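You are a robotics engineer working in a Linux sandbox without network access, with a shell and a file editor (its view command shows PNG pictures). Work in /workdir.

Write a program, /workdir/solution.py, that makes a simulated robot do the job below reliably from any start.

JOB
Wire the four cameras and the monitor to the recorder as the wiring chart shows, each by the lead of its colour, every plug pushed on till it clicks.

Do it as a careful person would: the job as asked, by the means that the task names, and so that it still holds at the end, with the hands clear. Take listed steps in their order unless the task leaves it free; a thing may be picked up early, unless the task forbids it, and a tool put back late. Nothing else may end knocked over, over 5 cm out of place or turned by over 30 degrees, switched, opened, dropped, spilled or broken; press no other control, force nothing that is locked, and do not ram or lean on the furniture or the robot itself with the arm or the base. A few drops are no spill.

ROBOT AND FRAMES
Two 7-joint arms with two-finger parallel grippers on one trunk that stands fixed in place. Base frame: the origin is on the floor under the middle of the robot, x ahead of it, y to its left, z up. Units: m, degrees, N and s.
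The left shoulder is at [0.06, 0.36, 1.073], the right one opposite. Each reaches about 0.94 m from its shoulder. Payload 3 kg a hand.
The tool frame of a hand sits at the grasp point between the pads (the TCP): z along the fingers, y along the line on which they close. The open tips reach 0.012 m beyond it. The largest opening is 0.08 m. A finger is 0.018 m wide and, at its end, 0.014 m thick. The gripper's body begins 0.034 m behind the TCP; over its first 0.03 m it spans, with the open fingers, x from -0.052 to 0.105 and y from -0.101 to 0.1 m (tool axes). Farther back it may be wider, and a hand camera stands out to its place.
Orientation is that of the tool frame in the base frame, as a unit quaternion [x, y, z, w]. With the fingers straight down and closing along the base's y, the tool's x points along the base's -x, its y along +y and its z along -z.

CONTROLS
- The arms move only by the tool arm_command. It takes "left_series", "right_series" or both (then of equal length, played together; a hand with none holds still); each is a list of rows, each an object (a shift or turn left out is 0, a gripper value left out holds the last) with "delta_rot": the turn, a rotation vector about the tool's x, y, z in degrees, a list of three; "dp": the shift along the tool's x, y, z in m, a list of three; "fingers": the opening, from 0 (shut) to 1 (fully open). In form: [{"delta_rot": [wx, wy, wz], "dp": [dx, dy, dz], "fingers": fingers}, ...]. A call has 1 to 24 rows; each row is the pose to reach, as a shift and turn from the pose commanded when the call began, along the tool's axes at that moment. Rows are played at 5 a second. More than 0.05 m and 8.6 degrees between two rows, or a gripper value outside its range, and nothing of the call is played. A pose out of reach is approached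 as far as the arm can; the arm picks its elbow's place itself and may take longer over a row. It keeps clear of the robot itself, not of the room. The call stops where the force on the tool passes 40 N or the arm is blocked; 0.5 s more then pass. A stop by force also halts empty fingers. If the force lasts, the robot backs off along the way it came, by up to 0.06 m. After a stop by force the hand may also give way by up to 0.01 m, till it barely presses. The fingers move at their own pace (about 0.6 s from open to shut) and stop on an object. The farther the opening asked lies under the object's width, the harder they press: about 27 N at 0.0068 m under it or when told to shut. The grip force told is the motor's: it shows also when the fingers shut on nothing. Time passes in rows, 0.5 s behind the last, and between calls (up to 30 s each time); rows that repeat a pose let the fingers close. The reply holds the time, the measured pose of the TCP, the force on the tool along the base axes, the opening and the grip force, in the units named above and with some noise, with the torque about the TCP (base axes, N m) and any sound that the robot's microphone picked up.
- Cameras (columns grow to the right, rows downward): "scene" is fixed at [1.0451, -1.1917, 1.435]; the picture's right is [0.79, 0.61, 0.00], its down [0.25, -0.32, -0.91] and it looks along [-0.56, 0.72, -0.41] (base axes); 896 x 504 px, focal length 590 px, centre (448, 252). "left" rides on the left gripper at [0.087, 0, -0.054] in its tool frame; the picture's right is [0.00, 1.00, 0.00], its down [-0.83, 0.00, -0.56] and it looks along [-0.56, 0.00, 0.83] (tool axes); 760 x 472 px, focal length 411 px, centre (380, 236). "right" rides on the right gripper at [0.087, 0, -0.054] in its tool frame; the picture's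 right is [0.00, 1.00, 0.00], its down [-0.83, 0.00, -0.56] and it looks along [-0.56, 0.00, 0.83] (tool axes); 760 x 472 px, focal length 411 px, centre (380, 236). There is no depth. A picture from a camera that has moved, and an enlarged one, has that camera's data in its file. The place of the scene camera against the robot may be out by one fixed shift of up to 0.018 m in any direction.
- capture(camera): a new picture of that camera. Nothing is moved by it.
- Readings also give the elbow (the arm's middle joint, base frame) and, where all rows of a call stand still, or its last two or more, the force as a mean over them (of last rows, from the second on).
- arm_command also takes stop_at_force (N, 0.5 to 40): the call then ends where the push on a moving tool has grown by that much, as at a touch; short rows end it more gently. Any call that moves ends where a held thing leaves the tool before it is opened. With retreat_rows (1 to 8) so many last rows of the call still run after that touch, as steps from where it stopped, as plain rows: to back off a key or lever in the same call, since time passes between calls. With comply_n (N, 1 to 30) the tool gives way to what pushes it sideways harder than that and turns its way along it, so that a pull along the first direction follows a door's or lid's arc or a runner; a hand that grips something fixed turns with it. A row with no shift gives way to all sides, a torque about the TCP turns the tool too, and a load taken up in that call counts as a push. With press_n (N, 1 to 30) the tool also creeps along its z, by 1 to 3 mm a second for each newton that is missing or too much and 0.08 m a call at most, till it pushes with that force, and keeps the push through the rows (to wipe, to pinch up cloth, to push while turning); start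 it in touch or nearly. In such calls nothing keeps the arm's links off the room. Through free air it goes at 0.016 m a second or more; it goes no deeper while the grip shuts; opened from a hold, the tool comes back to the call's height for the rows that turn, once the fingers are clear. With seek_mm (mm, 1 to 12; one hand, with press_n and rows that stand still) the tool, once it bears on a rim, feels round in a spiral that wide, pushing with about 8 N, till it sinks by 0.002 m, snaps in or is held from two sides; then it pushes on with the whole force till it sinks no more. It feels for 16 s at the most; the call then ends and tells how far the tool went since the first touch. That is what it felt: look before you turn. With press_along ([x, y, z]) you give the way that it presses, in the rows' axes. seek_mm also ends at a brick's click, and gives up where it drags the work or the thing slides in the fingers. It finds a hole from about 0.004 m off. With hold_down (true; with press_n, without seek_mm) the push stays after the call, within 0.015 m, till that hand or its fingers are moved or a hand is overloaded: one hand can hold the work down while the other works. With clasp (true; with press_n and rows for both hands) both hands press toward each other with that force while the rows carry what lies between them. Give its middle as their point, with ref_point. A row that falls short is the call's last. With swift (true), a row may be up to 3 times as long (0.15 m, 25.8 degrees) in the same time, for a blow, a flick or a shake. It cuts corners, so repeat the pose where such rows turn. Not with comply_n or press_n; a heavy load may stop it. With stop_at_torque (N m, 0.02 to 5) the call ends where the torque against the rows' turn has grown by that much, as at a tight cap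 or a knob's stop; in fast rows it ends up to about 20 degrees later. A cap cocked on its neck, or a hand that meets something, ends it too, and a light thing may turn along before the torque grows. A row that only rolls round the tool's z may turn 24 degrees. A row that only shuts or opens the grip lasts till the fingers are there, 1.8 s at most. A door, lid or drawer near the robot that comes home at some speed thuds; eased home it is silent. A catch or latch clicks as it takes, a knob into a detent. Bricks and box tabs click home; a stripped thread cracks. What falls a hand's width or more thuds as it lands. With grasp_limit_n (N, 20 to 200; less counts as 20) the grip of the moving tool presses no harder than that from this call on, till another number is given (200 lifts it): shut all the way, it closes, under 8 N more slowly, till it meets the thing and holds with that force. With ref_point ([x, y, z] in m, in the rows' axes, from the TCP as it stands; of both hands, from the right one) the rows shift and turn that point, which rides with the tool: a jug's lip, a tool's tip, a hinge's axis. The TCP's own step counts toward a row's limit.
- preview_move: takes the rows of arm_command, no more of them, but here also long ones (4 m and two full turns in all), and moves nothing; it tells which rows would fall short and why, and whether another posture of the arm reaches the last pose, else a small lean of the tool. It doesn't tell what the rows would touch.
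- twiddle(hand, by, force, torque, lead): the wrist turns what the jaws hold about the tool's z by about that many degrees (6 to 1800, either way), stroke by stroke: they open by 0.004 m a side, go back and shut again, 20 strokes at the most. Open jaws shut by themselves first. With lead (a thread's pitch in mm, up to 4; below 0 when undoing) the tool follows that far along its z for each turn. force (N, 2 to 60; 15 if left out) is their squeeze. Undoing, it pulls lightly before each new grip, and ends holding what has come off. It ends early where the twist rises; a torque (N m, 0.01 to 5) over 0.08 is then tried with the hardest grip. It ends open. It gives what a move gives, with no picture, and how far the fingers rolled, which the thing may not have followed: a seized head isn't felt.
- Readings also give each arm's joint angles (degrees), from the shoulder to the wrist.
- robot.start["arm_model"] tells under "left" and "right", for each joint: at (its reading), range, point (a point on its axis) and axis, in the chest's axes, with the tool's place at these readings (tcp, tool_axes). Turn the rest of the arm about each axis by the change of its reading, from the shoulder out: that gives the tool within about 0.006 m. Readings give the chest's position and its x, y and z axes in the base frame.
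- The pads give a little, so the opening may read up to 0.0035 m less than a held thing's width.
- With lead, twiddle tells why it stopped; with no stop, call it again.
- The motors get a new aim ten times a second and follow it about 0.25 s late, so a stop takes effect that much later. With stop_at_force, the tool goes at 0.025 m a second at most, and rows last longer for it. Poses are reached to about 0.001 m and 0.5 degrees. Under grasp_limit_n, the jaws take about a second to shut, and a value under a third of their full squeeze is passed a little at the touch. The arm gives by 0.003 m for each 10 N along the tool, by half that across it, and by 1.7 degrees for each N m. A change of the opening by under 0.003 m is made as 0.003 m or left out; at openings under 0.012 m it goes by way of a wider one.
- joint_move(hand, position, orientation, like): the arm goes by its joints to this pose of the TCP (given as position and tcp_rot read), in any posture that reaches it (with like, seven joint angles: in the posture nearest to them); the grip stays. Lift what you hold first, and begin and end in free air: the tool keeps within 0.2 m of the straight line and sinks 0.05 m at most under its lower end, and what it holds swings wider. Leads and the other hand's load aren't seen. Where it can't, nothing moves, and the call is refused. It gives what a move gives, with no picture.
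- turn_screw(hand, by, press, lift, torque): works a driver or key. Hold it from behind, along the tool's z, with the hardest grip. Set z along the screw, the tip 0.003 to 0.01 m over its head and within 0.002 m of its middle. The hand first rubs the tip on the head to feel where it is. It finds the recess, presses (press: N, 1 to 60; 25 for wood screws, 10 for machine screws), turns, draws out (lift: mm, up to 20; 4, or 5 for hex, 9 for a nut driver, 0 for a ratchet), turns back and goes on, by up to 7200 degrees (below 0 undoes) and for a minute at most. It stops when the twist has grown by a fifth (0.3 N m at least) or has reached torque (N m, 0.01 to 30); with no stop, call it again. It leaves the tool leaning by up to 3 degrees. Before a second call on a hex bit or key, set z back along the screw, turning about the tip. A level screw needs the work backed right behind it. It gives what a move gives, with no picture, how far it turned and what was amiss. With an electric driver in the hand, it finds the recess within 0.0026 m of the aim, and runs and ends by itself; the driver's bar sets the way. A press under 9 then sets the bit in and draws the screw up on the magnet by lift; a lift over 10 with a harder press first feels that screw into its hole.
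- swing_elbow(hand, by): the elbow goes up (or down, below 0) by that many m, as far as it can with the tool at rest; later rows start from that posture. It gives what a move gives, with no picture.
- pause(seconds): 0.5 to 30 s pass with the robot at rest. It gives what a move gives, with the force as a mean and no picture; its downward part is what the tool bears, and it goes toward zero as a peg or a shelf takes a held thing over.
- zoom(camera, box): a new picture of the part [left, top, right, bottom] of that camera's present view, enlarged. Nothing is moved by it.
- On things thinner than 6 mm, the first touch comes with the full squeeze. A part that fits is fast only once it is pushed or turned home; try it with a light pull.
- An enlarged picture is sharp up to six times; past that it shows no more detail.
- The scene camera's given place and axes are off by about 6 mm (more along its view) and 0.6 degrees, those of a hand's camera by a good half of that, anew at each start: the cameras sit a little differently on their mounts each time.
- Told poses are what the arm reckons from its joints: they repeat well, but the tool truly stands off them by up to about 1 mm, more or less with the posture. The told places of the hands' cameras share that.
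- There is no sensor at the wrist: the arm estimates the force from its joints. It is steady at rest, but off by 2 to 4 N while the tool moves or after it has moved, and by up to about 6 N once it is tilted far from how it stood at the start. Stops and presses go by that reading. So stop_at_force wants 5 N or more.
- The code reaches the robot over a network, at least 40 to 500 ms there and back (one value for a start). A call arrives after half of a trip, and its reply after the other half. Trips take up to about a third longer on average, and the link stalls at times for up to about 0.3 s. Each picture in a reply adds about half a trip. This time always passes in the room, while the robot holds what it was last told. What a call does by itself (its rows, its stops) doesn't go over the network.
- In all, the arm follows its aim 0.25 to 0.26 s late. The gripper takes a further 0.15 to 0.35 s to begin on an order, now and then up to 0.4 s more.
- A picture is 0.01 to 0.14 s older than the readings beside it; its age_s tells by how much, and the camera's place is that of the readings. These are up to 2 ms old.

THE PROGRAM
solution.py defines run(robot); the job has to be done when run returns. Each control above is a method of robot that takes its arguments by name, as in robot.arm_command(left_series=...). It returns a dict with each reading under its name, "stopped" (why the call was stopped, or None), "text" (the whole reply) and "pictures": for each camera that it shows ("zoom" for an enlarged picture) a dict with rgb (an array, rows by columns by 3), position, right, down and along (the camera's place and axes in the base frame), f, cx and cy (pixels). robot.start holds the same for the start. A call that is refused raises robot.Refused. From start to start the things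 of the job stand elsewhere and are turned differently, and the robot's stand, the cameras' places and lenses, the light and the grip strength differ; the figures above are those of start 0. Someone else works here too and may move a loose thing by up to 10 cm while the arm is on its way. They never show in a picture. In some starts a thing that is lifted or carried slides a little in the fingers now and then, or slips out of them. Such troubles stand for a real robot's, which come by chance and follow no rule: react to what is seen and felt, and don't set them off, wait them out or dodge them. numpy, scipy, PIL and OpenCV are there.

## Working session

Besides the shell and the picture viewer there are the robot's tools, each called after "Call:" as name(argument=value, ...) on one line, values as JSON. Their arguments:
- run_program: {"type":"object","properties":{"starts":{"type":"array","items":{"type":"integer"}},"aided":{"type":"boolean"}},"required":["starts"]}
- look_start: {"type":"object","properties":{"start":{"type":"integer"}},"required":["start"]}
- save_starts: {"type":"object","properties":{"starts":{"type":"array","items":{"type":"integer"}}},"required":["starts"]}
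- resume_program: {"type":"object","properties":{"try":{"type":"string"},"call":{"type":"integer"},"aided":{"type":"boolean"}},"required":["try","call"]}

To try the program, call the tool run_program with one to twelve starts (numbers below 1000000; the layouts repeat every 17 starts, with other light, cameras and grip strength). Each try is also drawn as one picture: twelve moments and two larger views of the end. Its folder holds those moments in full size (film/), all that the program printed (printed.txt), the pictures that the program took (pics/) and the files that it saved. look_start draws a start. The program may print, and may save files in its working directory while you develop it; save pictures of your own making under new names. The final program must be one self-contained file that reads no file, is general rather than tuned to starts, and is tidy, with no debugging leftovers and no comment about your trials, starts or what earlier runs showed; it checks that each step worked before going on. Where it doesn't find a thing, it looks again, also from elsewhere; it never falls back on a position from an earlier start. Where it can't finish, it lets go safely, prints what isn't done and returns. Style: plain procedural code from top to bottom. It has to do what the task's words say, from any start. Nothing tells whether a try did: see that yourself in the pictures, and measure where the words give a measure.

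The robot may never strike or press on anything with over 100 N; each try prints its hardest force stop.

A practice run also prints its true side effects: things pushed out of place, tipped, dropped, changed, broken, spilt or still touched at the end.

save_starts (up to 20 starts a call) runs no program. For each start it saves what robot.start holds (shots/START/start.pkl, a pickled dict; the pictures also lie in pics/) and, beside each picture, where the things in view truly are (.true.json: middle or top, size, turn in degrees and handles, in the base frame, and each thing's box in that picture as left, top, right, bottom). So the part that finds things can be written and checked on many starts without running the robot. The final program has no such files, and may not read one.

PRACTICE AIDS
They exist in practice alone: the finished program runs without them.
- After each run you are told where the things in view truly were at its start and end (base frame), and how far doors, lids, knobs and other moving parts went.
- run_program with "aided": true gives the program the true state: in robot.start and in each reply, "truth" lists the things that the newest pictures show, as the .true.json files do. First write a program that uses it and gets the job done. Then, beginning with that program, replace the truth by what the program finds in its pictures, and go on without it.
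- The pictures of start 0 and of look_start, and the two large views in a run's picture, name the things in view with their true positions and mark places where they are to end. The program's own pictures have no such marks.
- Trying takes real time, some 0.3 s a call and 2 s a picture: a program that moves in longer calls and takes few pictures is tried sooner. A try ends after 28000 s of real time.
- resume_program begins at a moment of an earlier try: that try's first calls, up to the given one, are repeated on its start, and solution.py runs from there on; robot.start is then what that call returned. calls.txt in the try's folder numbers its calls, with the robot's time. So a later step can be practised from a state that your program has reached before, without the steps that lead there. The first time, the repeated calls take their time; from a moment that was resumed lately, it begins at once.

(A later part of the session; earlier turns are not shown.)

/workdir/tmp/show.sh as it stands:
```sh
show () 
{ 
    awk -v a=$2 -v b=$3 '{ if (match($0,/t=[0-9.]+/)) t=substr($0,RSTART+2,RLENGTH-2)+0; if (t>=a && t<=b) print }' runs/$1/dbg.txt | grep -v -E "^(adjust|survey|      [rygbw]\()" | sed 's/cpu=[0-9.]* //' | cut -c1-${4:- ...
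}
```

Call:
run_program(starts=[117,119,120,121,122,123,124,125])

```text
start 117: the program ran to its end; ended at 521 s after 274 calls; force stops 0; side effects: none; picture: runs/020_start117/film.png
truly, at the start (base frame, m): yellow patch lead middle [0.638, -0.123, 0.743]; yellow patch plug middle [0.486, 0.023, 0.748], turned 35.0 degrees; yellow patch plug middle [0.789, -0.269, 0.748], turned 35.0 degrees; blue patch lead middle [0.711, -0.088, 0.743]; blue patch plug middle [0.619, 0.096, 0.748], turned -2.0 degrees; blue patch plug middle [0.845, -0.248, 0.748], turned 28.0 degrees; red patch lead middle [0.551, -0.163, 0.743]; red patch plug middle [0.401, -0.016, 0.748], turned 37.0 degrees; red patch plug middle [0.7, -0.31, 0.748], turned 37.0 degrees; green patch lead middle [0.593, -0.005, 0.743]; green patch plug middle [0.462, 0.159, 0.748], turned 29.0 degrees; green patch plug middle [0.73, -0.164, 0.748], turned 35.0 degrees; white patch lead middle [0.512, -0.058, 0.743]; white patch plug middle [0.357, 0.084, 0.748], turned 41.0 degrees; white patch plug middle [0.667, -0.199, 0.748], turned 41.0 degrees; wiring chart middle [0.917, 0.232, 0.873], turned -47.0 degrees
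truly, at the end (base frame, m): yellow patch lead middle [0.506, 0.079, 0.752]; yellow patch plug middle [0.647, 0.084, 0.772], turned -17.0 degrees; yellow patch plug middle [0.511, 0.221, 0.774], turned -156.0 degrees; blue patch lead middle [0.559, 0.025, 0.754]; blue patch plug middle [0.699, 0.032, 0.774], turned -42.0 degrees; blue patch plug middle [0.567, 0.164, 0.774], turned 49.0 degrees; red patch lead middle [0.631, -0.039, 0.759]; red patch plug middle [0.621, 0.11, 0.774], turned -178.0 degrees; red patch plug middle [0.779, -0.048, 0.773], turned 157.0 degrees; green patch lead middle [0.684, -0.09, 0.754]; green patch plug middle [0.673, 0.058, 0.774], turned 119.0 degrees; green patch plug middle [0.836, -0.105, 0.773], turned 159.0 degrees; white patch lead middle [0.748, -0.15, 0.756]; white patch plug middle [0.726, 0.006, 0.774], turned 73.0 degrees; white patch plug middle [0.901, -0.17, 0.774], turned 139.0 degrees
All ten plugs are home.

start 119: the program ran to its end; ended at 777 s after 371 calls; force stops 0; side effects: none; picture: runs/020_start119/film.png
truly, at the start (base frame, m): yellow patch lead middle [0.734, -0.061, 0.744]; yellow patch plug middle [0.614, 0.11, 0.748], turned -125.0 degrees; yellow patch plug middle [0.876, -0.214, 0.748], turned 31.0 degrees; blue patch lead middle [0.688, 0.026, 0.743]; blue patch plug middle [0.532, 0.156, 0.748], turned 17.0 degrees; blue patch plug middle [0.827, -0.118, 0.748], turned 5.0 degrees; red patch lead middle [0.608, -0.204, 0.743]; red patch plug middle [0.46, -0.055, 0.748], turned 35.0 degrees; red patch plug middle [0.755, -0.354, 0.748], turned 35.0 degrees; green patch lead middle [0.6, -0.062, 0.743]; green patch plug middle [0.451, 0.086, 0.748], turned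 38.0 degrees; green patch plug middle [0.749, -0.21, 0.748], turned 38.0 degrees; white patch lead middle [0.604, -0.137, 0.743]; white patch plug middle [0.459, 0.015, 0.748], turned 36.0 degrees; white patch plug middle [0.749, -0.289, 0.748], turned 36.0 degrees
truly, at the end (base frame, m): yellow patch lead middle [0.509, 0.076, 0.754]; yellow patch plug middle [0.647, 0.084, 0.772], turned 133.0 degrees; yellow patch plug middle [0.51, 0.221, 0.774], turned 136.0 degrees; blue patch lead middle [0.56, 0.027, 0.755]; blue patch plug middle [0.567, 0.164, 0.774], turned -76.0 degrees; blue patch plug middle [0.7, 0.032, 0.775], turned 28.0 degrees; red patch lead middle [0.63, -0.039, 0.76]; red patch plug middle [0.621, 0.11, 0.775], turned -105.0 degrees; red patch plug middle [0.779, -0.048, 0.772], turned -113.0 degrees; green patch lead middle [0.687, -0.094, 0.755]; green patch plug middle [0.674, 0.057, 0.774], turned -40.0 degrees; green patch plug middle [0.836, -0.105, 0.774], turned 142.0 degrees; white patch lead middle [0.748, -0.15, 0.756]; white patch plug middle [0.726, 0.006, 0.774], turned -112.0 degrees; white patch plug middle [0.901, -0.17, 0.774], turned 140.0 degrees
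All ten plugs are home.

start 120: the program ran to its end; ended at 522 s after 270 calls; force stops 0; side effects: none; picture: runs/020_start120/film.png
truly, at the start (base frame, m): yellow patch lead middle [0.562, -0.008, 0.743]; yellow patch plug middle [0.423, 0.149, 0.748], turned 29.0 degrees; yellow patch plug middle [0.701, -0.165, 0.748], turned 30.0 degrees; blue patch lead middle [0.746, -0.029, 0.743]; blue patch plug middle [0.601, 0.123, 0.748], turned 29.0 degrees; blue patch plug middle [0.891, -0.182, 0.748], turned 30.0 degrees; red patch lead middle [0.599, -0.166, 0.743]; red patch plug middle [0.452, -0.017, 0.748], turned 34.0 degrees; red patch plug middle [0.746, -0.316, 0.748], turned 35.0 degrees; green patch lead middle [0.633, -0.053, 0.743]; green patch plug middle [0.496, 0.106, 0.748], turned 32.0 degrees; green patch plug middle [0.77, -0.212, 0.748], turned 32.0 degrees; white patch lead middle [0.575, -0.091, 0.743]; white patch plug middle [0.437, 0.068, 0.748], turned 32.0 degrees; white patch plug middle [0.713, -0.249, 0.748], turned 33.0 degrees; wiring chart middle [0.854, 0.254, 0.873], turned -43.0 degrees
truly, at the end (base frame, m): yellow patch lead middle [0.506, 0.08, 0.755]; yellow patch plug middle [0.511, 0.221, 0.774], turned 131.0 degrees; yellow patch plug middle [0.647, 0.084, 0.775], turned -40.0 degrees; blue patch lead middle [0.558, 0.026, 0.754]; blue patch plug middle [0.699, 0.032, 0.775], turned 155.0 degrees; blue patch plug middle [0.567, 0.164, 0.773], turned -167.0 degrees; red patch lead middle [0.629, -0.038, 0.76]; red patch plug middle [0.621, 0.11, 0.772], turned -21.0 degrees; red patch plug middle [0.779, -0.048, 0.774], turned -105.0 degrees; green patch lead middle [0.685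, -0.092, 0.756]; green patch plug middle [0.673, 0.058, 0.774], turned -44.0 degrees; green patch plug middle [0.836, -0.105, 0.774], turned -87.0 degrees; white patch lead middle [0.748, -0.15, 0.757]; white patch plug middle [0.726, 0.006, 0.774], turned -171.0 degrees; white patch plug middle [0.901, -0.17, 0.774], turned 130.0 degrees
All ten plugs are home.

start 121: the program ran to its end; ended at 798 s after 329 calls; force stops 0; side effects: none; picture: runs/020_start121/film.png
truly, at the start (base frame, m): yellow patch lead middle [0.689, -0.138, 0.745]; yellow patch plug middle [0.659, 0.066, 0.748], turned -90.0 degrees; yellow patch plug middle [0.781, -0.321, 0.748], turned 34.0 degrees; blue patch lead middle [0.736, -0.081, 0.743]; blue patch plug middle [0.614, 0.09, 0.748], turned 21.0 degrees; blue patch plug middle [0.851, -0.256, 0.748], turned 16.0 degrees; red patch lead middle [0.551, -0.164, 0.743]; red patch plug middle [0.402, -0.016, 0.748], turned 36.0 degrees; red patch plug middle [0.7, -0.312, 0.748], turned 36.0 degrees; green patch lead middle [0.643, 0.004, 0.743]; green patch plug middle [0.508, 0.165, 0.748], turned 37.0 degrees; green patch plug middle [0.789, -0.145, 0.748], turned 44.0 degrees; white patch lead middle [0.624, -0.089, 0.743]; white patch plug middle [0.465, 0.048, 0.748], turned 17.0 degrees; white patch plug middle [0.783, -0.226, 0.748], turned 17.0 degrees; wiring chart middle [0.868, 0.272, 0.873], turned -38.0 degrees
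truly, at the end (base frame, m): yellow patch lead middle [0.51, 0.076, 0.753]; yellow patch plug middle [0.647, 0.084, 0.773], turned 32.0 degrees; yellow patch plug middle [0.511, 0.221, 0.774], turned -34.0 degrees; blue patch lead middle [0.56, 0.024, 0.756]; blue patch plug middle [0.7, 0.031, 0.775], turned 139.0 degrees; blue patch plug middle [0.567, 0.164, 0.774], turned -101.0 degrees; red patch lead middle [0.629, -0.038, 0.76]; red patch plug middle [0.621, 0.11, 0.774], turned 129.0 degrees; red patch plug middle [0.779, -0.048, 0.775], turned 40.0 degrees; green patch lead middle [0.687, -0.093, 0.756]; green patch plug middle [0.673, 0.058, 0.775], turned -45.0 degrees; green patch plug middle [0.836, -0.105, 0.774], turned 83.0 degrees; white patch lead middle [0.75, -0.151, 0.755]; white patch plug middle [0.726, 0.005, 0.774], turned 163.0 degrees; white patch plug middle [0.901, -0.169, 0.774], turned 131.0 degrees
All ten plugs are home.

start 122: the program ran to its end; ended at 602 s after 271 calls; force stops 0; side effects: none; picture: runs/020_start122/film.png
truly, at the start (base frame, m): yellow patch lead middle [0.718, -0.133, 0.745]; yellow patch plug middle [0.577, -0.094, 0.751], turned 135.0 degrees; yellow patch plug middle [0.819, -0.307, 0.748], turned -151.0 degrees; blue patch lead middle [0.68, 0.016, 0.743]; blue patch plug middle [0.548, 0.179, 0.748], turned 62.0 degrees; blue patch plug middle [0.813, -0.147, 0.748], turned 59.0 degrees; red patch lead middle [0.608, -0.102, 0.744]; red patch plug middle [0.424, 0.0, 0.748], turned -101.0 degrees; red patch plug middle [0.791, -0.204, 0.748], turned 6.0 degrees; green patch lead middle [0.578, 0.013, 0.744]; green patch plug middle [0.408, 0.132, 0.748], turned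 67.0 degrees; green patch plug middle [0.766, -0.066, 0.748], turned -78.0 degrees; white patch lead middle [0.485, -0.034, 0.743]; white patch plug middle [0.341, 0.119, 0.748], turned 34.0 degrees; white patch plug middle [0.629, -0.186, 0.748], turned 38.0 degrees; wiring chart middle [0.886, 0.25, 0.873], turned -43.0 degrees
truly, at the end (base frame, m): yellow patch lead middle [0.481, 0.112, 0.758]; yellow patch plug middle [0.612, 0.119, 0.775], turned -45.0 degrees; yellow patch plug middle [0.475, 0.256, 0.773], turned -46.0 degrees; blue patch lead middle [0.522, 0.063, 0.752]; blue patch plug middle [0.532, 0.199, 0.774], turned -52.0 degrees; blue patch plug middle [0.664, 0.067, 0.771], turned -59.0 degrees; red patch lead middle [0.596, -0.003, 0.757]; red patch plug middle [0.586, 0.146, 0.773], turned 13.0 degrees; red patch plug middle [0.744, -0.013, 0.774], turned 171.0 degrees; green patch lead middle [0.651, -0.054, 0.753]; green patch plug middle [0.801, -0.069, 0.774], turned -173.0 degrees; green patch plug middle [0.638, 0.094, 0.774], turned 134.0 degrees; white patch lead middle [0.713, -0.114, 0.756]; white patch plug middle [0.69, 0.041, 0.774], turned -155.0 degrees; white patch plug middle [0.866, -0.135, 0.774], turned 150.0 degrees
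All ten plugs are home.

start 123: the program ran to its end; ended at 527 s after 267 calls; force stops 0; side effects: none; picture: runs/020_start123/film.png
truly, at the start (base frame, m): yellow patch lead middle [0.723, -0.111, 0.743]; yellow patch plug middle [0.535, -0.016, 0.748], turned 87.0 degrees; yellow patch plug middle [0.909, -0.208, 0.748], turned 150.0 degrees; blue patch lead middle [0.689, -0.014, 0.743]; blue patch plug middle [0.545, 0.139, 0.748], turned -7.0 degrees; blue patch plug middle [0.841, -0.158, 0.749], turned 62.0 degrees; red patch lead middle [0.603, -0.192, 0.743]; red patch plug middle [0.448, -0.05, 0.748], turned 38.0 degrees; red patch plug middle [0.757, -0.334, 0.748], turned 38.0 degrees; green patch lead middle [0.718, -0.076, 0.745]; green patch plug middle [0.615, 0.105, 0.748], turned 6.0 degrees; green patch plug middle [0.81, -0.264, 0.748], turned 37.0 degrees; white patch lead middle [0.524, -0.066, 0.743]; white patch plug middle [0.382, 0.088, 0.748], turned 35.0 degrees; white patch plug middle [0.666, -0.221, 0.748], turned 36.0 degrees; wiring chart middle [0.844, 0.277, 0.873], turned -46.0 degrees
truly, at the end (base frame, m): yellow patch lead middle [0.508, 0.079, 0.755]; yellow patch plug middle [0.511, 0.221, 0.774], turned -112.0 degrees; yellow patch plug middle [0.647, 0.084, 0.775], turned -24.0 degrees; blue patch lead middle [0.562, 0.023, 0.757]; blue patch plug middle [0.568, 0.164, 0.774], turned -127.0 degrees; blue patch plug middle [0.7, 0.032, 0.774], turned 159.0 degrees; red patch lead middle [0.63, -0.039, 0.761]; red patch plug middle [0.621, 0.11, 0.774], turned 145.0 degrees; red patch plug middle [0.78, -0.048, 0.774], turned -42.0 degrees; green patch lead middle [0.684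, -0.09, 0.754]; green patch plug middle [0.673, 0.058, 0.775], turned -67.0 degrees; green patch plug middle [0.836, -0.105, 0.773], turned -113.0 degrees; white patch lead middle [0.751, -0.148, 0.755]; white patch plug middle [0.901, -0.17, 0.775], turned -55.0 degrees; white patch plug middle [0.726, 0.006, 0.774], turned -35.0 degrees
All ten plugs are home.

start 124: the program ran to its end; ended at 677 s after 285 calls; force stops 0; side effects: none; picture: runs/020_start124/film.png
truly, at the start (base frame, m): yellow patch lead middle [0.752, -0.12, 0.743]; yellow patch plug middle [0.639, 0.058, 0.748], turned -148.0 degrees; yellow patch plug middle [0.868, -0.295, 0.748], turned 34.0 degrees; blue patch lead middle [0.677, 0.001, 0.743]; blue patch plug middle [0.539, 0.159, 0.748], turned 44.0 degrees; blue patch plug middle [0.814, -0.158, 0.748], turned 49.0 degrees; red patch lead middle [0.554, -0.146, 0.743]; red patch plug middle [0.398, -0.005, 0.748], turned 37.0 degrees; red patch plug middle [0.708, -0.289, 0.748], turned 38.0 degrees; green patch lead middle [0.578, 0.009, 0.743]; green patch plug middle [0.447, 0.173, 0.748], turned 30.0 degrees; green patch plug middle [0.71, -0.155, 0.748], turned 31.0 degrees; white patch lead middle [0.571, -0.054, 0.743]; white patch plug middle [0.441, 0.111, 0.748], turned 30.0 degrees; white patch plug middle [0.701, -0.219, 0.748], turned 30.0 degrees; wiring chart middle [0.884, 0.266, 0.873], turned -51.0 degrees
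truly, at the end (base frame, m): yellow patch lead middle [0.509, 0.078, 0.754]; yellow patch plug middle [0.647, 0.084, 0.774], turned 136.0 degrees; yellow patch plug middle [0.511, 0.221, 0.774], turned 83.0 degrees; blue patch lead middle [0.56, 0.024, 0.756]; blue patch plug middle [0.7, 0.032, 0.774], turned -61.0 degrees; blue patch plug middle [0.567, 0.164, 0.774], turned 118.0 degrees; red patch lead middle [0.631, -0.039, 0.765]; red patch plug middle [0.621, 0.11, 0.774], turned -122.0 degrees; red patch plug middle [0.779, -0.049, 0.777], turned 122.0 degrees; green patch lead middle [0.687, -0.094, 0.756]; green patch plug middle [0.673, 0.058, 0.775], turned -47.0 degrees; green patch plug middle [0.836, -0.105, 0.773], turned 145.0 degrees; white patch lead middle [0.751, -0.151, 0.753]; white patch plug middle [0.726, 0.005, 0.772], turned -4.0 degrees; white patch plug middle [0.901, -0.17, 0.774], turned 134.0 degrees
All ten plugs are home.

start 125: the program ran to its end; ended at 566 s after 272 calls; force stops 0; side effects: none; picture: runs/020_start125/film.png
truly, at the start (base frame, m): yellow patch lead middle [0.589, 0.002, 0.743]; yellow patch plug middle [0.441, 0.151, 0.748], turned 31.0 degrees; yellow patch plug middle [0.738, -0.146, 0.748], turned 32.0 degrees; blue patch lead middle [0.585, 0.159, 0.743]; blue patch plug middle [0.432, 0.304, 0.748], turned 32.0 degrees; blue patch plug middle [0.737, 0.015, 0.748], turned 33.0 degrees; red patch lead middle [0.599, -0.096, 0.743]; red patch plug middle [0.456, 0.057, 0.748], turned 31.0 degrees; red patch plug middle [0.742, -0.249, 0.748], turned 11.0 degrees; green patch lead middle [0.509, 0.109, 0.743]; green patch plug middle [0.363, 0.26, 0.748], turned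 37.0 degrees; green patch plug middle [0.656, -0.041, 0.748], turned 37.0 degrees; white patch lead middle [0.509, -0.004, 0.744]; white patch plug middle [0.346, 0.128, 0.748], turned 29.0 degrees; white patch plug middle [0.676, -0.131, 0.748], turned 23.0 degrees; wiring chart middle [0.933, 0.275, 0.873], turned -41.0 degrees
truly, at the end (base frame, m): yellow patch lead middle [0.472, 0.183, 0.753]; yellow patch plug middle [0.612, 0.19, 0.774], turned 137.0 degrees; yellow patch plug middle [0.475, 0.327, 0.771], turned -175.0 degrees; blue patch lead middle [0.526, 0.129, 0.754]; blue patch plug middle [0.532, 0.27, 0.773], turned 46.0 degrees; blue patch plug middle [0.664, 0.136, 0.774], turned 150.0 degrees; red patch lead middle [0.592, 0.069, 0.76]; red patch plug middle [0.586, 0.216, 0.774], turned -152.0 degrees; red patch plug middle [0.743, 0.059, 0.774], turned -57.0 degrees; green patch lead middle [0.652, 0.015, 0.755]; green patch plug middle [0.801, 0.001, 0.775], turned -174.0 degrees; green patch plug middle [0.638, 0.164, 0.774], turned -38.0 degrees; white patch lead middle [0.717, -0.044, 0.754]; white patch plug middle [0.69, 0.112, 0.774], turned 156.0 degrees; white patch plug middle [0.866, -0.064, 0.775], turned 130.0 degrees
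All ten plugs are home.
```

```bash
cd /workdir && python tmp/sm.py 020 | cut -c1-260
```

```text
## 020_start117 layout 15
   [10]b(0.34,-0.11)>YARDL [18]push b(0.14,-0.11) [20]b(0.12,-0.09)>CH 4 [25]g(0.18,-0.09)>SHEDL [30]g(-0.04,-0.08)>CH 3 [35]y(0.31,-0.16)>DOORL [40]push y(0.10,-0.14) [42]y(0.09,-0.15)>CH 2 (c7.4 t0) [47]w(0.18,-0.20)>MONITOR [52]w(0.00,-0.22)>OUT [57]r(-0.14
   seated n -0.0159..-0.0136 skew 2 minmatch 0.8
## 020_start119 layout 0
   [11]y(0.34,-0.07)>DOORL !GRASP-FAIL(noplan) [14]push b(-0.17,-0.05) [17]b(-0.16,-0.10)>YARDL [22]b(0.17,-0.13)>CH 4 (c5.4 t0) [27]y(0.27,-0.07)>DOORL [32]y(0.10,-0.11)>CH 2 [39]g(0.24,-0.15)>SHEDL [44]g(-0.12,-0.12)>CH 3 !CAUGHT !GRASP-FAIL(c4.2 t18) [48]g(
   seated n -0.0159..-0.0137 skew 3 minmatch 0.79
## 020_start120 layout 1
   [10]push b(0.32,-0.03) [12]b(0.32,-0.10)>YARDL [17]b(0.14,-0.11)>CH 4 [22]g(0.26,-0.14)>SHEDL [27]g(-0.11,-0.12)>CH 3 (c7.7 t0) [32]y(-0.24,-0.13)>DOORL [37]y(0.10,-0.09)>CH 2 [42]push w(0.25,-0.20) [44]w(0.25,-0.18)>MONITOR [49]w(-0.00,-0.19)>OUT [54]r(-0.
   seated n -0.0152..-0.0137 skew 2 minmatch 0.76
## 020_start121 layout 2
   [10]y(0.34,-0.21)>DOORL [15]y(0.10,-0.10)>CH 2 [23]b(0.34,-0.12)>YARDL [30]b(0.15,-0.12)>CH 4 [37]g(0.26,-0.08)>SHEDL [44]g(-0.13,-0.11)>CH 3 [52]w(0.28,-0.15)>MONITORL [57]w(-0.02,-0.14)>OUT !mv@558:seek(d24) !mv@585:seek(d25) !mv@599:seek(d25) !push_on-FA
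   seated n -0.0154..-0.0135 skew 2 minmatch 0.73
## 020_start122 layout 3
   [10]g(-0.19,-0.15)>SHEDL [15]g(-0.10,-0.12)>CH 3 [20]push b(-0.14,-0.02) [22]b(-0.15,-0.11)>YARDL [27]b(0.17,-0.12)>CH 4 (c8.2 t0) !mv@280:seek(d15) [33]r(0.31,-0.11)>GATEL [38]r(-0.17,-0.17)>CH 1 [43]y(0.21,-0.14)>DOORL [48]y(0.04,-0.10)>CH 2 (c8.0 t0) [53
   seated n -0.0164..-0.0141 skew 1 minmatch 0.75
## 020_start123 layout 4
   [10]g(0.33,-0.14)>SHEDL [15]g(-0.10,-0.15)>CH 3 [20]y(-0.04,-0.16)>DOORL [25]y(0.09,-0.11)>CH 2 [30]push b(-0.15,-0.05) [32]b(-0.14,-0.10)>YARDL [37]b(0.19,-0.15)>CH 4 [42]w(-0.23,-0.20)>MONITORL [47]w(-0.01,-0.17)>OUT (c7.6 t0) [52]r(-0.08,-0.25)>CH 1 [57]
   seated n -0.0147..-0.0129 skew 2 minmatch 0.74
## 020_start124 layout 5
   [10]y(0.39,-0.13)>DOORL [17]y(0.08,-0.10)>CH 2 [24]push b(0.25,-0.07) [28]b(0.24,-0.12)>YARDL [35]b(0.11,-0.10)>CH 4 [42]g(0.17,-0.13)>SHEDL [47]g(-0.12,-0.12)>CH 3 (c5.7 t0) [52]w(0.22,-0.19)>MONITORL [57]w(-0.02,-0.14)>OUT [62]r(-0.15,-0.25)>CH 1 [67]r(0.
   seated n -0.0153..-0.0132 skew 2 minmatch 0.77
## 020_start125 layout 6
   [10]push b(-0.24,-0.06) [12]b(-0.24,-0.10)>YARD [17]b(0.17,-0.05)>CH 4 !GRASP-FAIL(c2.9 t42) [20]b(0.17,-0.04)>CH 4 [25]g(-0.26,-0.14)>SHEDL [30]g(-0.09,-0.14)>CH 3 [35]y(0.29,-0.16)>DOORL [40]y(0.10,-0.07)>CH 2 [45]w(0.24,-0.20)>MONITORL [50]w(-0.01,-0.13)
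   seated n -0.0168..-0.0134 skew 3 minmatch 0.7
```

View /workdir/runs/020_start124/film.png

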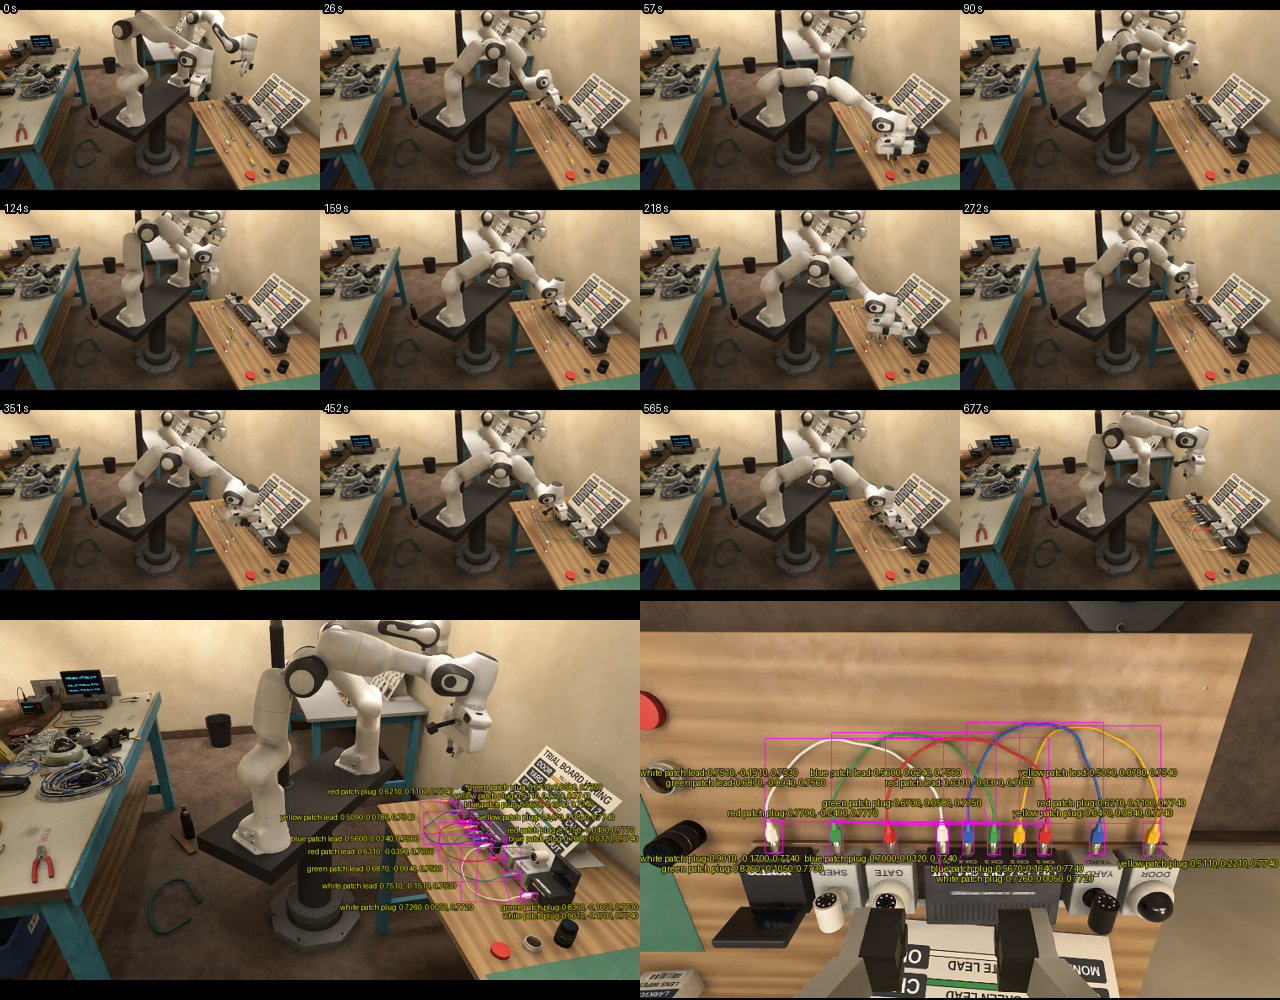

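```bash
cd /workdir && python tmp/sm.py 020 | grep -A1 -E "start(119|121)" | fold -w 220; . tmp/show.sh; show 020_start121 520 700 200
```

```text
## 020_start119 layout 0
   [11]y(0.34,-0.07)>DOORL !GRASP-FAIL(noplan) [14]push b(-0.17,-0.05) [17]b(-0.16,-0.10)>YARDL [22]b(0.17,-0.13)>CH 4 (c5.4 t0) [27]y(0.27,-0.07)>DOORL [32]y(0.10,-0.11)>CH 2 [39]g(0.24,-0.15)>SHEDL [44]g(-0.12,-0.12)>C
H 3 !CAUGHT !GRASP-FAIL(c4.2 t18) [48]g(-0.12,-0.12)>CH 3 !CAUGHT !GRASP-FAIL(c2.8 t9) [52]g(-0.12,-0.12)>CH 3 !CAUGHT !GRASP-FAIL(c3.1 t9) [56]unplug g(0.23,-0.01)>SHEDL !heard pop@463 [59]unplug g(0.23,-0.01)>SHEDL !he
ard pop@525 [62]g(-0.08,-0.13)>CH 3 [67]w(0.30,-0.21)>MONITOR [72]w(-0.00,-0.20)>OUT [77]r(-0.07,-0.25)>CH 1 [82]r(0.23,-0.24)>GATE All ten plugs are home.
--
## 020_start121 layout 2
   [10]y(0.34,-0.21)>DOORL [15]y(0.10,-0.10)>CH 2 [23]b(0.34,-0.12)>YARDL [30]b(0.15,-0.12)>CH 4 [37]g(0.26,-0.08)>SHEDL [44]g(-0.13,-0.11)>CH 3 [52]w(0.28,-0.15)>MONITORL [57]w(-0.02,-0.14)>OUT !mv@558:seek(d24) !mv@585
:seek(d25) !mv@599:seek(d25) !push_on-FAIL [64]push w(0.05,-0.12) [66]w(0.07,-0.11)>OUT [71]r(-0.14,-0.26)>CH 1 [76]r(0.23,-0.25)>GATE All ten plugs are home.
push_on t=521 pic56: True
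choose_step t=526 pic57: =========== take white(-0.022,-0.135)>OUT:-14.1 hd168 
      alt unplug white(0.322,-0.015)>MONITOR LAY:-6.0 take red(-0.140,-0.260)>CH 1:25.7 take red(0.279,-0.256)>CH 1 LAY:27.5 take red(0.279,-0.256)>GATE LAY:27.9
look_closely t=532 pic58: white[-0.0217 -0.1357 0.0080] hd168 p0 s1.00 m0.75
    plan 1.5 [-0.0226 -0.1359 0.0149 149.8 10.0 0.0] turn -18 open 0.031
    fit2 white[-0.0212 -0.1357 0.0093] hd168 p1 s1.00 m0.74
    plan 1.5 [-0.0221 -0.1359 0.0172 149.7 10.0 0.0] turn -18 open 0.031
    mv t=540.8 ok=True goal[-0.0221 -0.1359 0.0172 149.7 10.0 0.0] meas[-0.0218 -0.1358 0.0167 149.4 10.0 -0.1] F=[-1.5, -0.7, -1.4] w=0.031  
    mv t=542.3 ok=True goal[-0.0221 -0.1359 0.0172 149.7 10.0 0.0] meas[-0.0217 -0.1358 0.0170 149.4 10.0 -0.1] F=[-0.1, 0.1, -1.1] w=0.0158  
grasp t=544 pic60: [0.0019 0.0000 0.0067 10.0]
fit_held_plug t=549 pic61: [0.0074 0.0003 0.0134 2.0] m0.43
    mv t=558.2 ok=False goal[0.0743 -0.0251 0.0472 90.0 2.0 0.0] meas[0.0736 -0.0024 0.0533 90.1 -0.3 0.2] F=[0.1, -0.7, -1.3] w=0.0142 the right tool went since the first touch: [0.0099, 0.0119, 0.00
fit_held_plug t=562 pic62: [0.0054 0.0007 0.0157 -1.0] m0.46
    mv t=585.6 ok=False goal[0.0747 -0.0264 0.0516 90.0 -1.0 0.0] meas[0.0744 -0.0021 0.0551 90.1 -1.5 -1.1] F=[-7.4, -1.8, -1.5] w=0.0142 the right tool went since the first touch: [-0.0004, 0.0006, 
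fit_held_plug t=589 pic63: [0.0059 0.0007 0.0159 -1.0] m0.44
    mv t=599.2 ok=False goal[0.0747 -0.0259 0.0468 90.0 -1.0 0.0] meas[0.0725 -0.0019 0.0534 90.2 -2.5 0.4] F=[-2.8, -0.5, -1.1] w=0.0142 the right tool went since the first touch: [0.0097, 0.0133, 0.
push_on t=603 pic63: False
    mv t=606.5 ok=True goal[0.0747 -0.1000 0.0249 90.0 0.0 0.0] meas[0.0747 -0.0989 0.0252 89.8 -0.4 -0.1] F=[-0.8, 2.4, -0.6] w=0.0142  
put_down t=609 pic63: done
choose_step t=613 pic64: =========== push white(0.053,-0.118)>None:-7.8 hd133 
      alt take white(0.053,-0.118)>OUT:-7.6 unplug white(0.322,-0.015)>MONITOR LAY:-6.0 take red(-0.139,-0.260)>CH 1:25.7 take red(0.279,-0.257)>CH 1 LAY:27.6
look_closely t=621 pic65: white[0.0529 -0.1190 0.0080] hd134 p0 s1.00 m0.84
    push plan 4.5 [0.0422 -0.1377 0.0170 224.1 0.0 0.0] -> [0.0623 -0.1182 0.0170 224.1 0.0 0.0]
    mv t=624.1 ok=True goal[0.0422 -0.1377 0.0870 224.1 0.0 0.0] meas[0.0419 -0.1365 0.0867 224.0 0.2 0.3] F=[-0.8, 1.6, -2.1] w=0.0  
    mv t=629.2 ok=True goal[0.0422 -0.1377 0.0170 224.1 0.0 0.0] meas[0.0422 -0.1368 0.0177 224.1 -0.2 -0.2] F=[0.7, 2.8, 0.6] w=0.0  
push_aside t=632 pic65: True
choose_step t=639 pic66: =========== take white(0.070,-0.106)>OUT:-10.2 hd123 
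      alt unplug white(0.322,-0.015)>MONITOR LAY:-6.0 take red(-0.139,-0.260)>CH 1:25.7 take red(0.280,-0.257)>CH 1 LAY:27.4 take red(0.280,-0.257)>GATE LAY:27.9
look_closely t=644 pic67: white[0.0697 -0.1060 0.0080] hd123 p0 s1.00 m0.87
    plan 1.8 [0.0714 -0.1085 0.0171 123.5 6.0 0.0] turn 0 open 0.027
    fit2 white[0.0699 -0.1060 0.0083] hd124 p3 s1.00 m0.88
    plan 1.8 [0.0714 -0.1084 0.0171 123.6 6.0 0.0] turn 0 open 0.027
    mv t=653.5 ok=True goal[0.0714 -0.1084 0.0171 123.6 6.0 0.0] meas[0.0711 -0.1080 0.0173 123.6 5.9 -0.2] F=[0.1, 0.5, -0.6] w=0.0272  
    mv t=655.1 ok=True goal[0.0714 -0.1084 0.0171 123.6 6.0 0.0] meas[0.0708 -0.1080 0.0169 123.6 5.9 -0.2] F=[0.1, 1.2, 0.0] w=0.0158  
grasp t=657 pic69: [-0.0020 0.0000 0.0080 6.0]
fit_held_plug t=660 pic70: [0.0020 0.0003 0.0088 8.0] m0.62
    mv t=676.8 ok=False goal[0.0743 -0.0312 0.0425 90.0 8.0 0.0] meas[0.0756 -0.0138 0.0433 92.3 5.1 0.5] F=[-3.4, -0.6, 0.0] w=0.0158 the right tool went since the first touch: [0.0057, 0.0046, 0.000
push_on t=680 pic70: True
choose_step t=684 pic71: =========== take red(-0.140,-0.260)>CH 1:25.8 hd180 
      alt take red(0.279,-0.257)>GATE LAY:27.9 take red(0.279,-0.257)>CH 1 LAY:28.0 take red(-0.140,-0.260)>GATE LAY:28.3
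look_closely t=691 pic72: red[-0.1398 -0.2601 0.0080] hd180 p0 s1.00 m0.83
    plan 1.7 [-0.1368 -0.2601 0.0171 180.4 6.0 0.0] turn 0 open 0.027
    fit2 red[-0.1405 -0.2601 0.0054] hd180 p1 s1.00 m0.87
    plan 1.7 [-0.1375 -0.2600 0.0171 180.5 6.0 0.0] turn 0 open 0.027
    mv t=699.7 ok=True goal[-0.1375 -0.2600 0.0171 180.5 6.0 0.0] meas[-0.1374 -0.2603 0.0170 180.5 6.0 -0.1] F=[2.1, 0.8, -1.9] w=0.0274  
```

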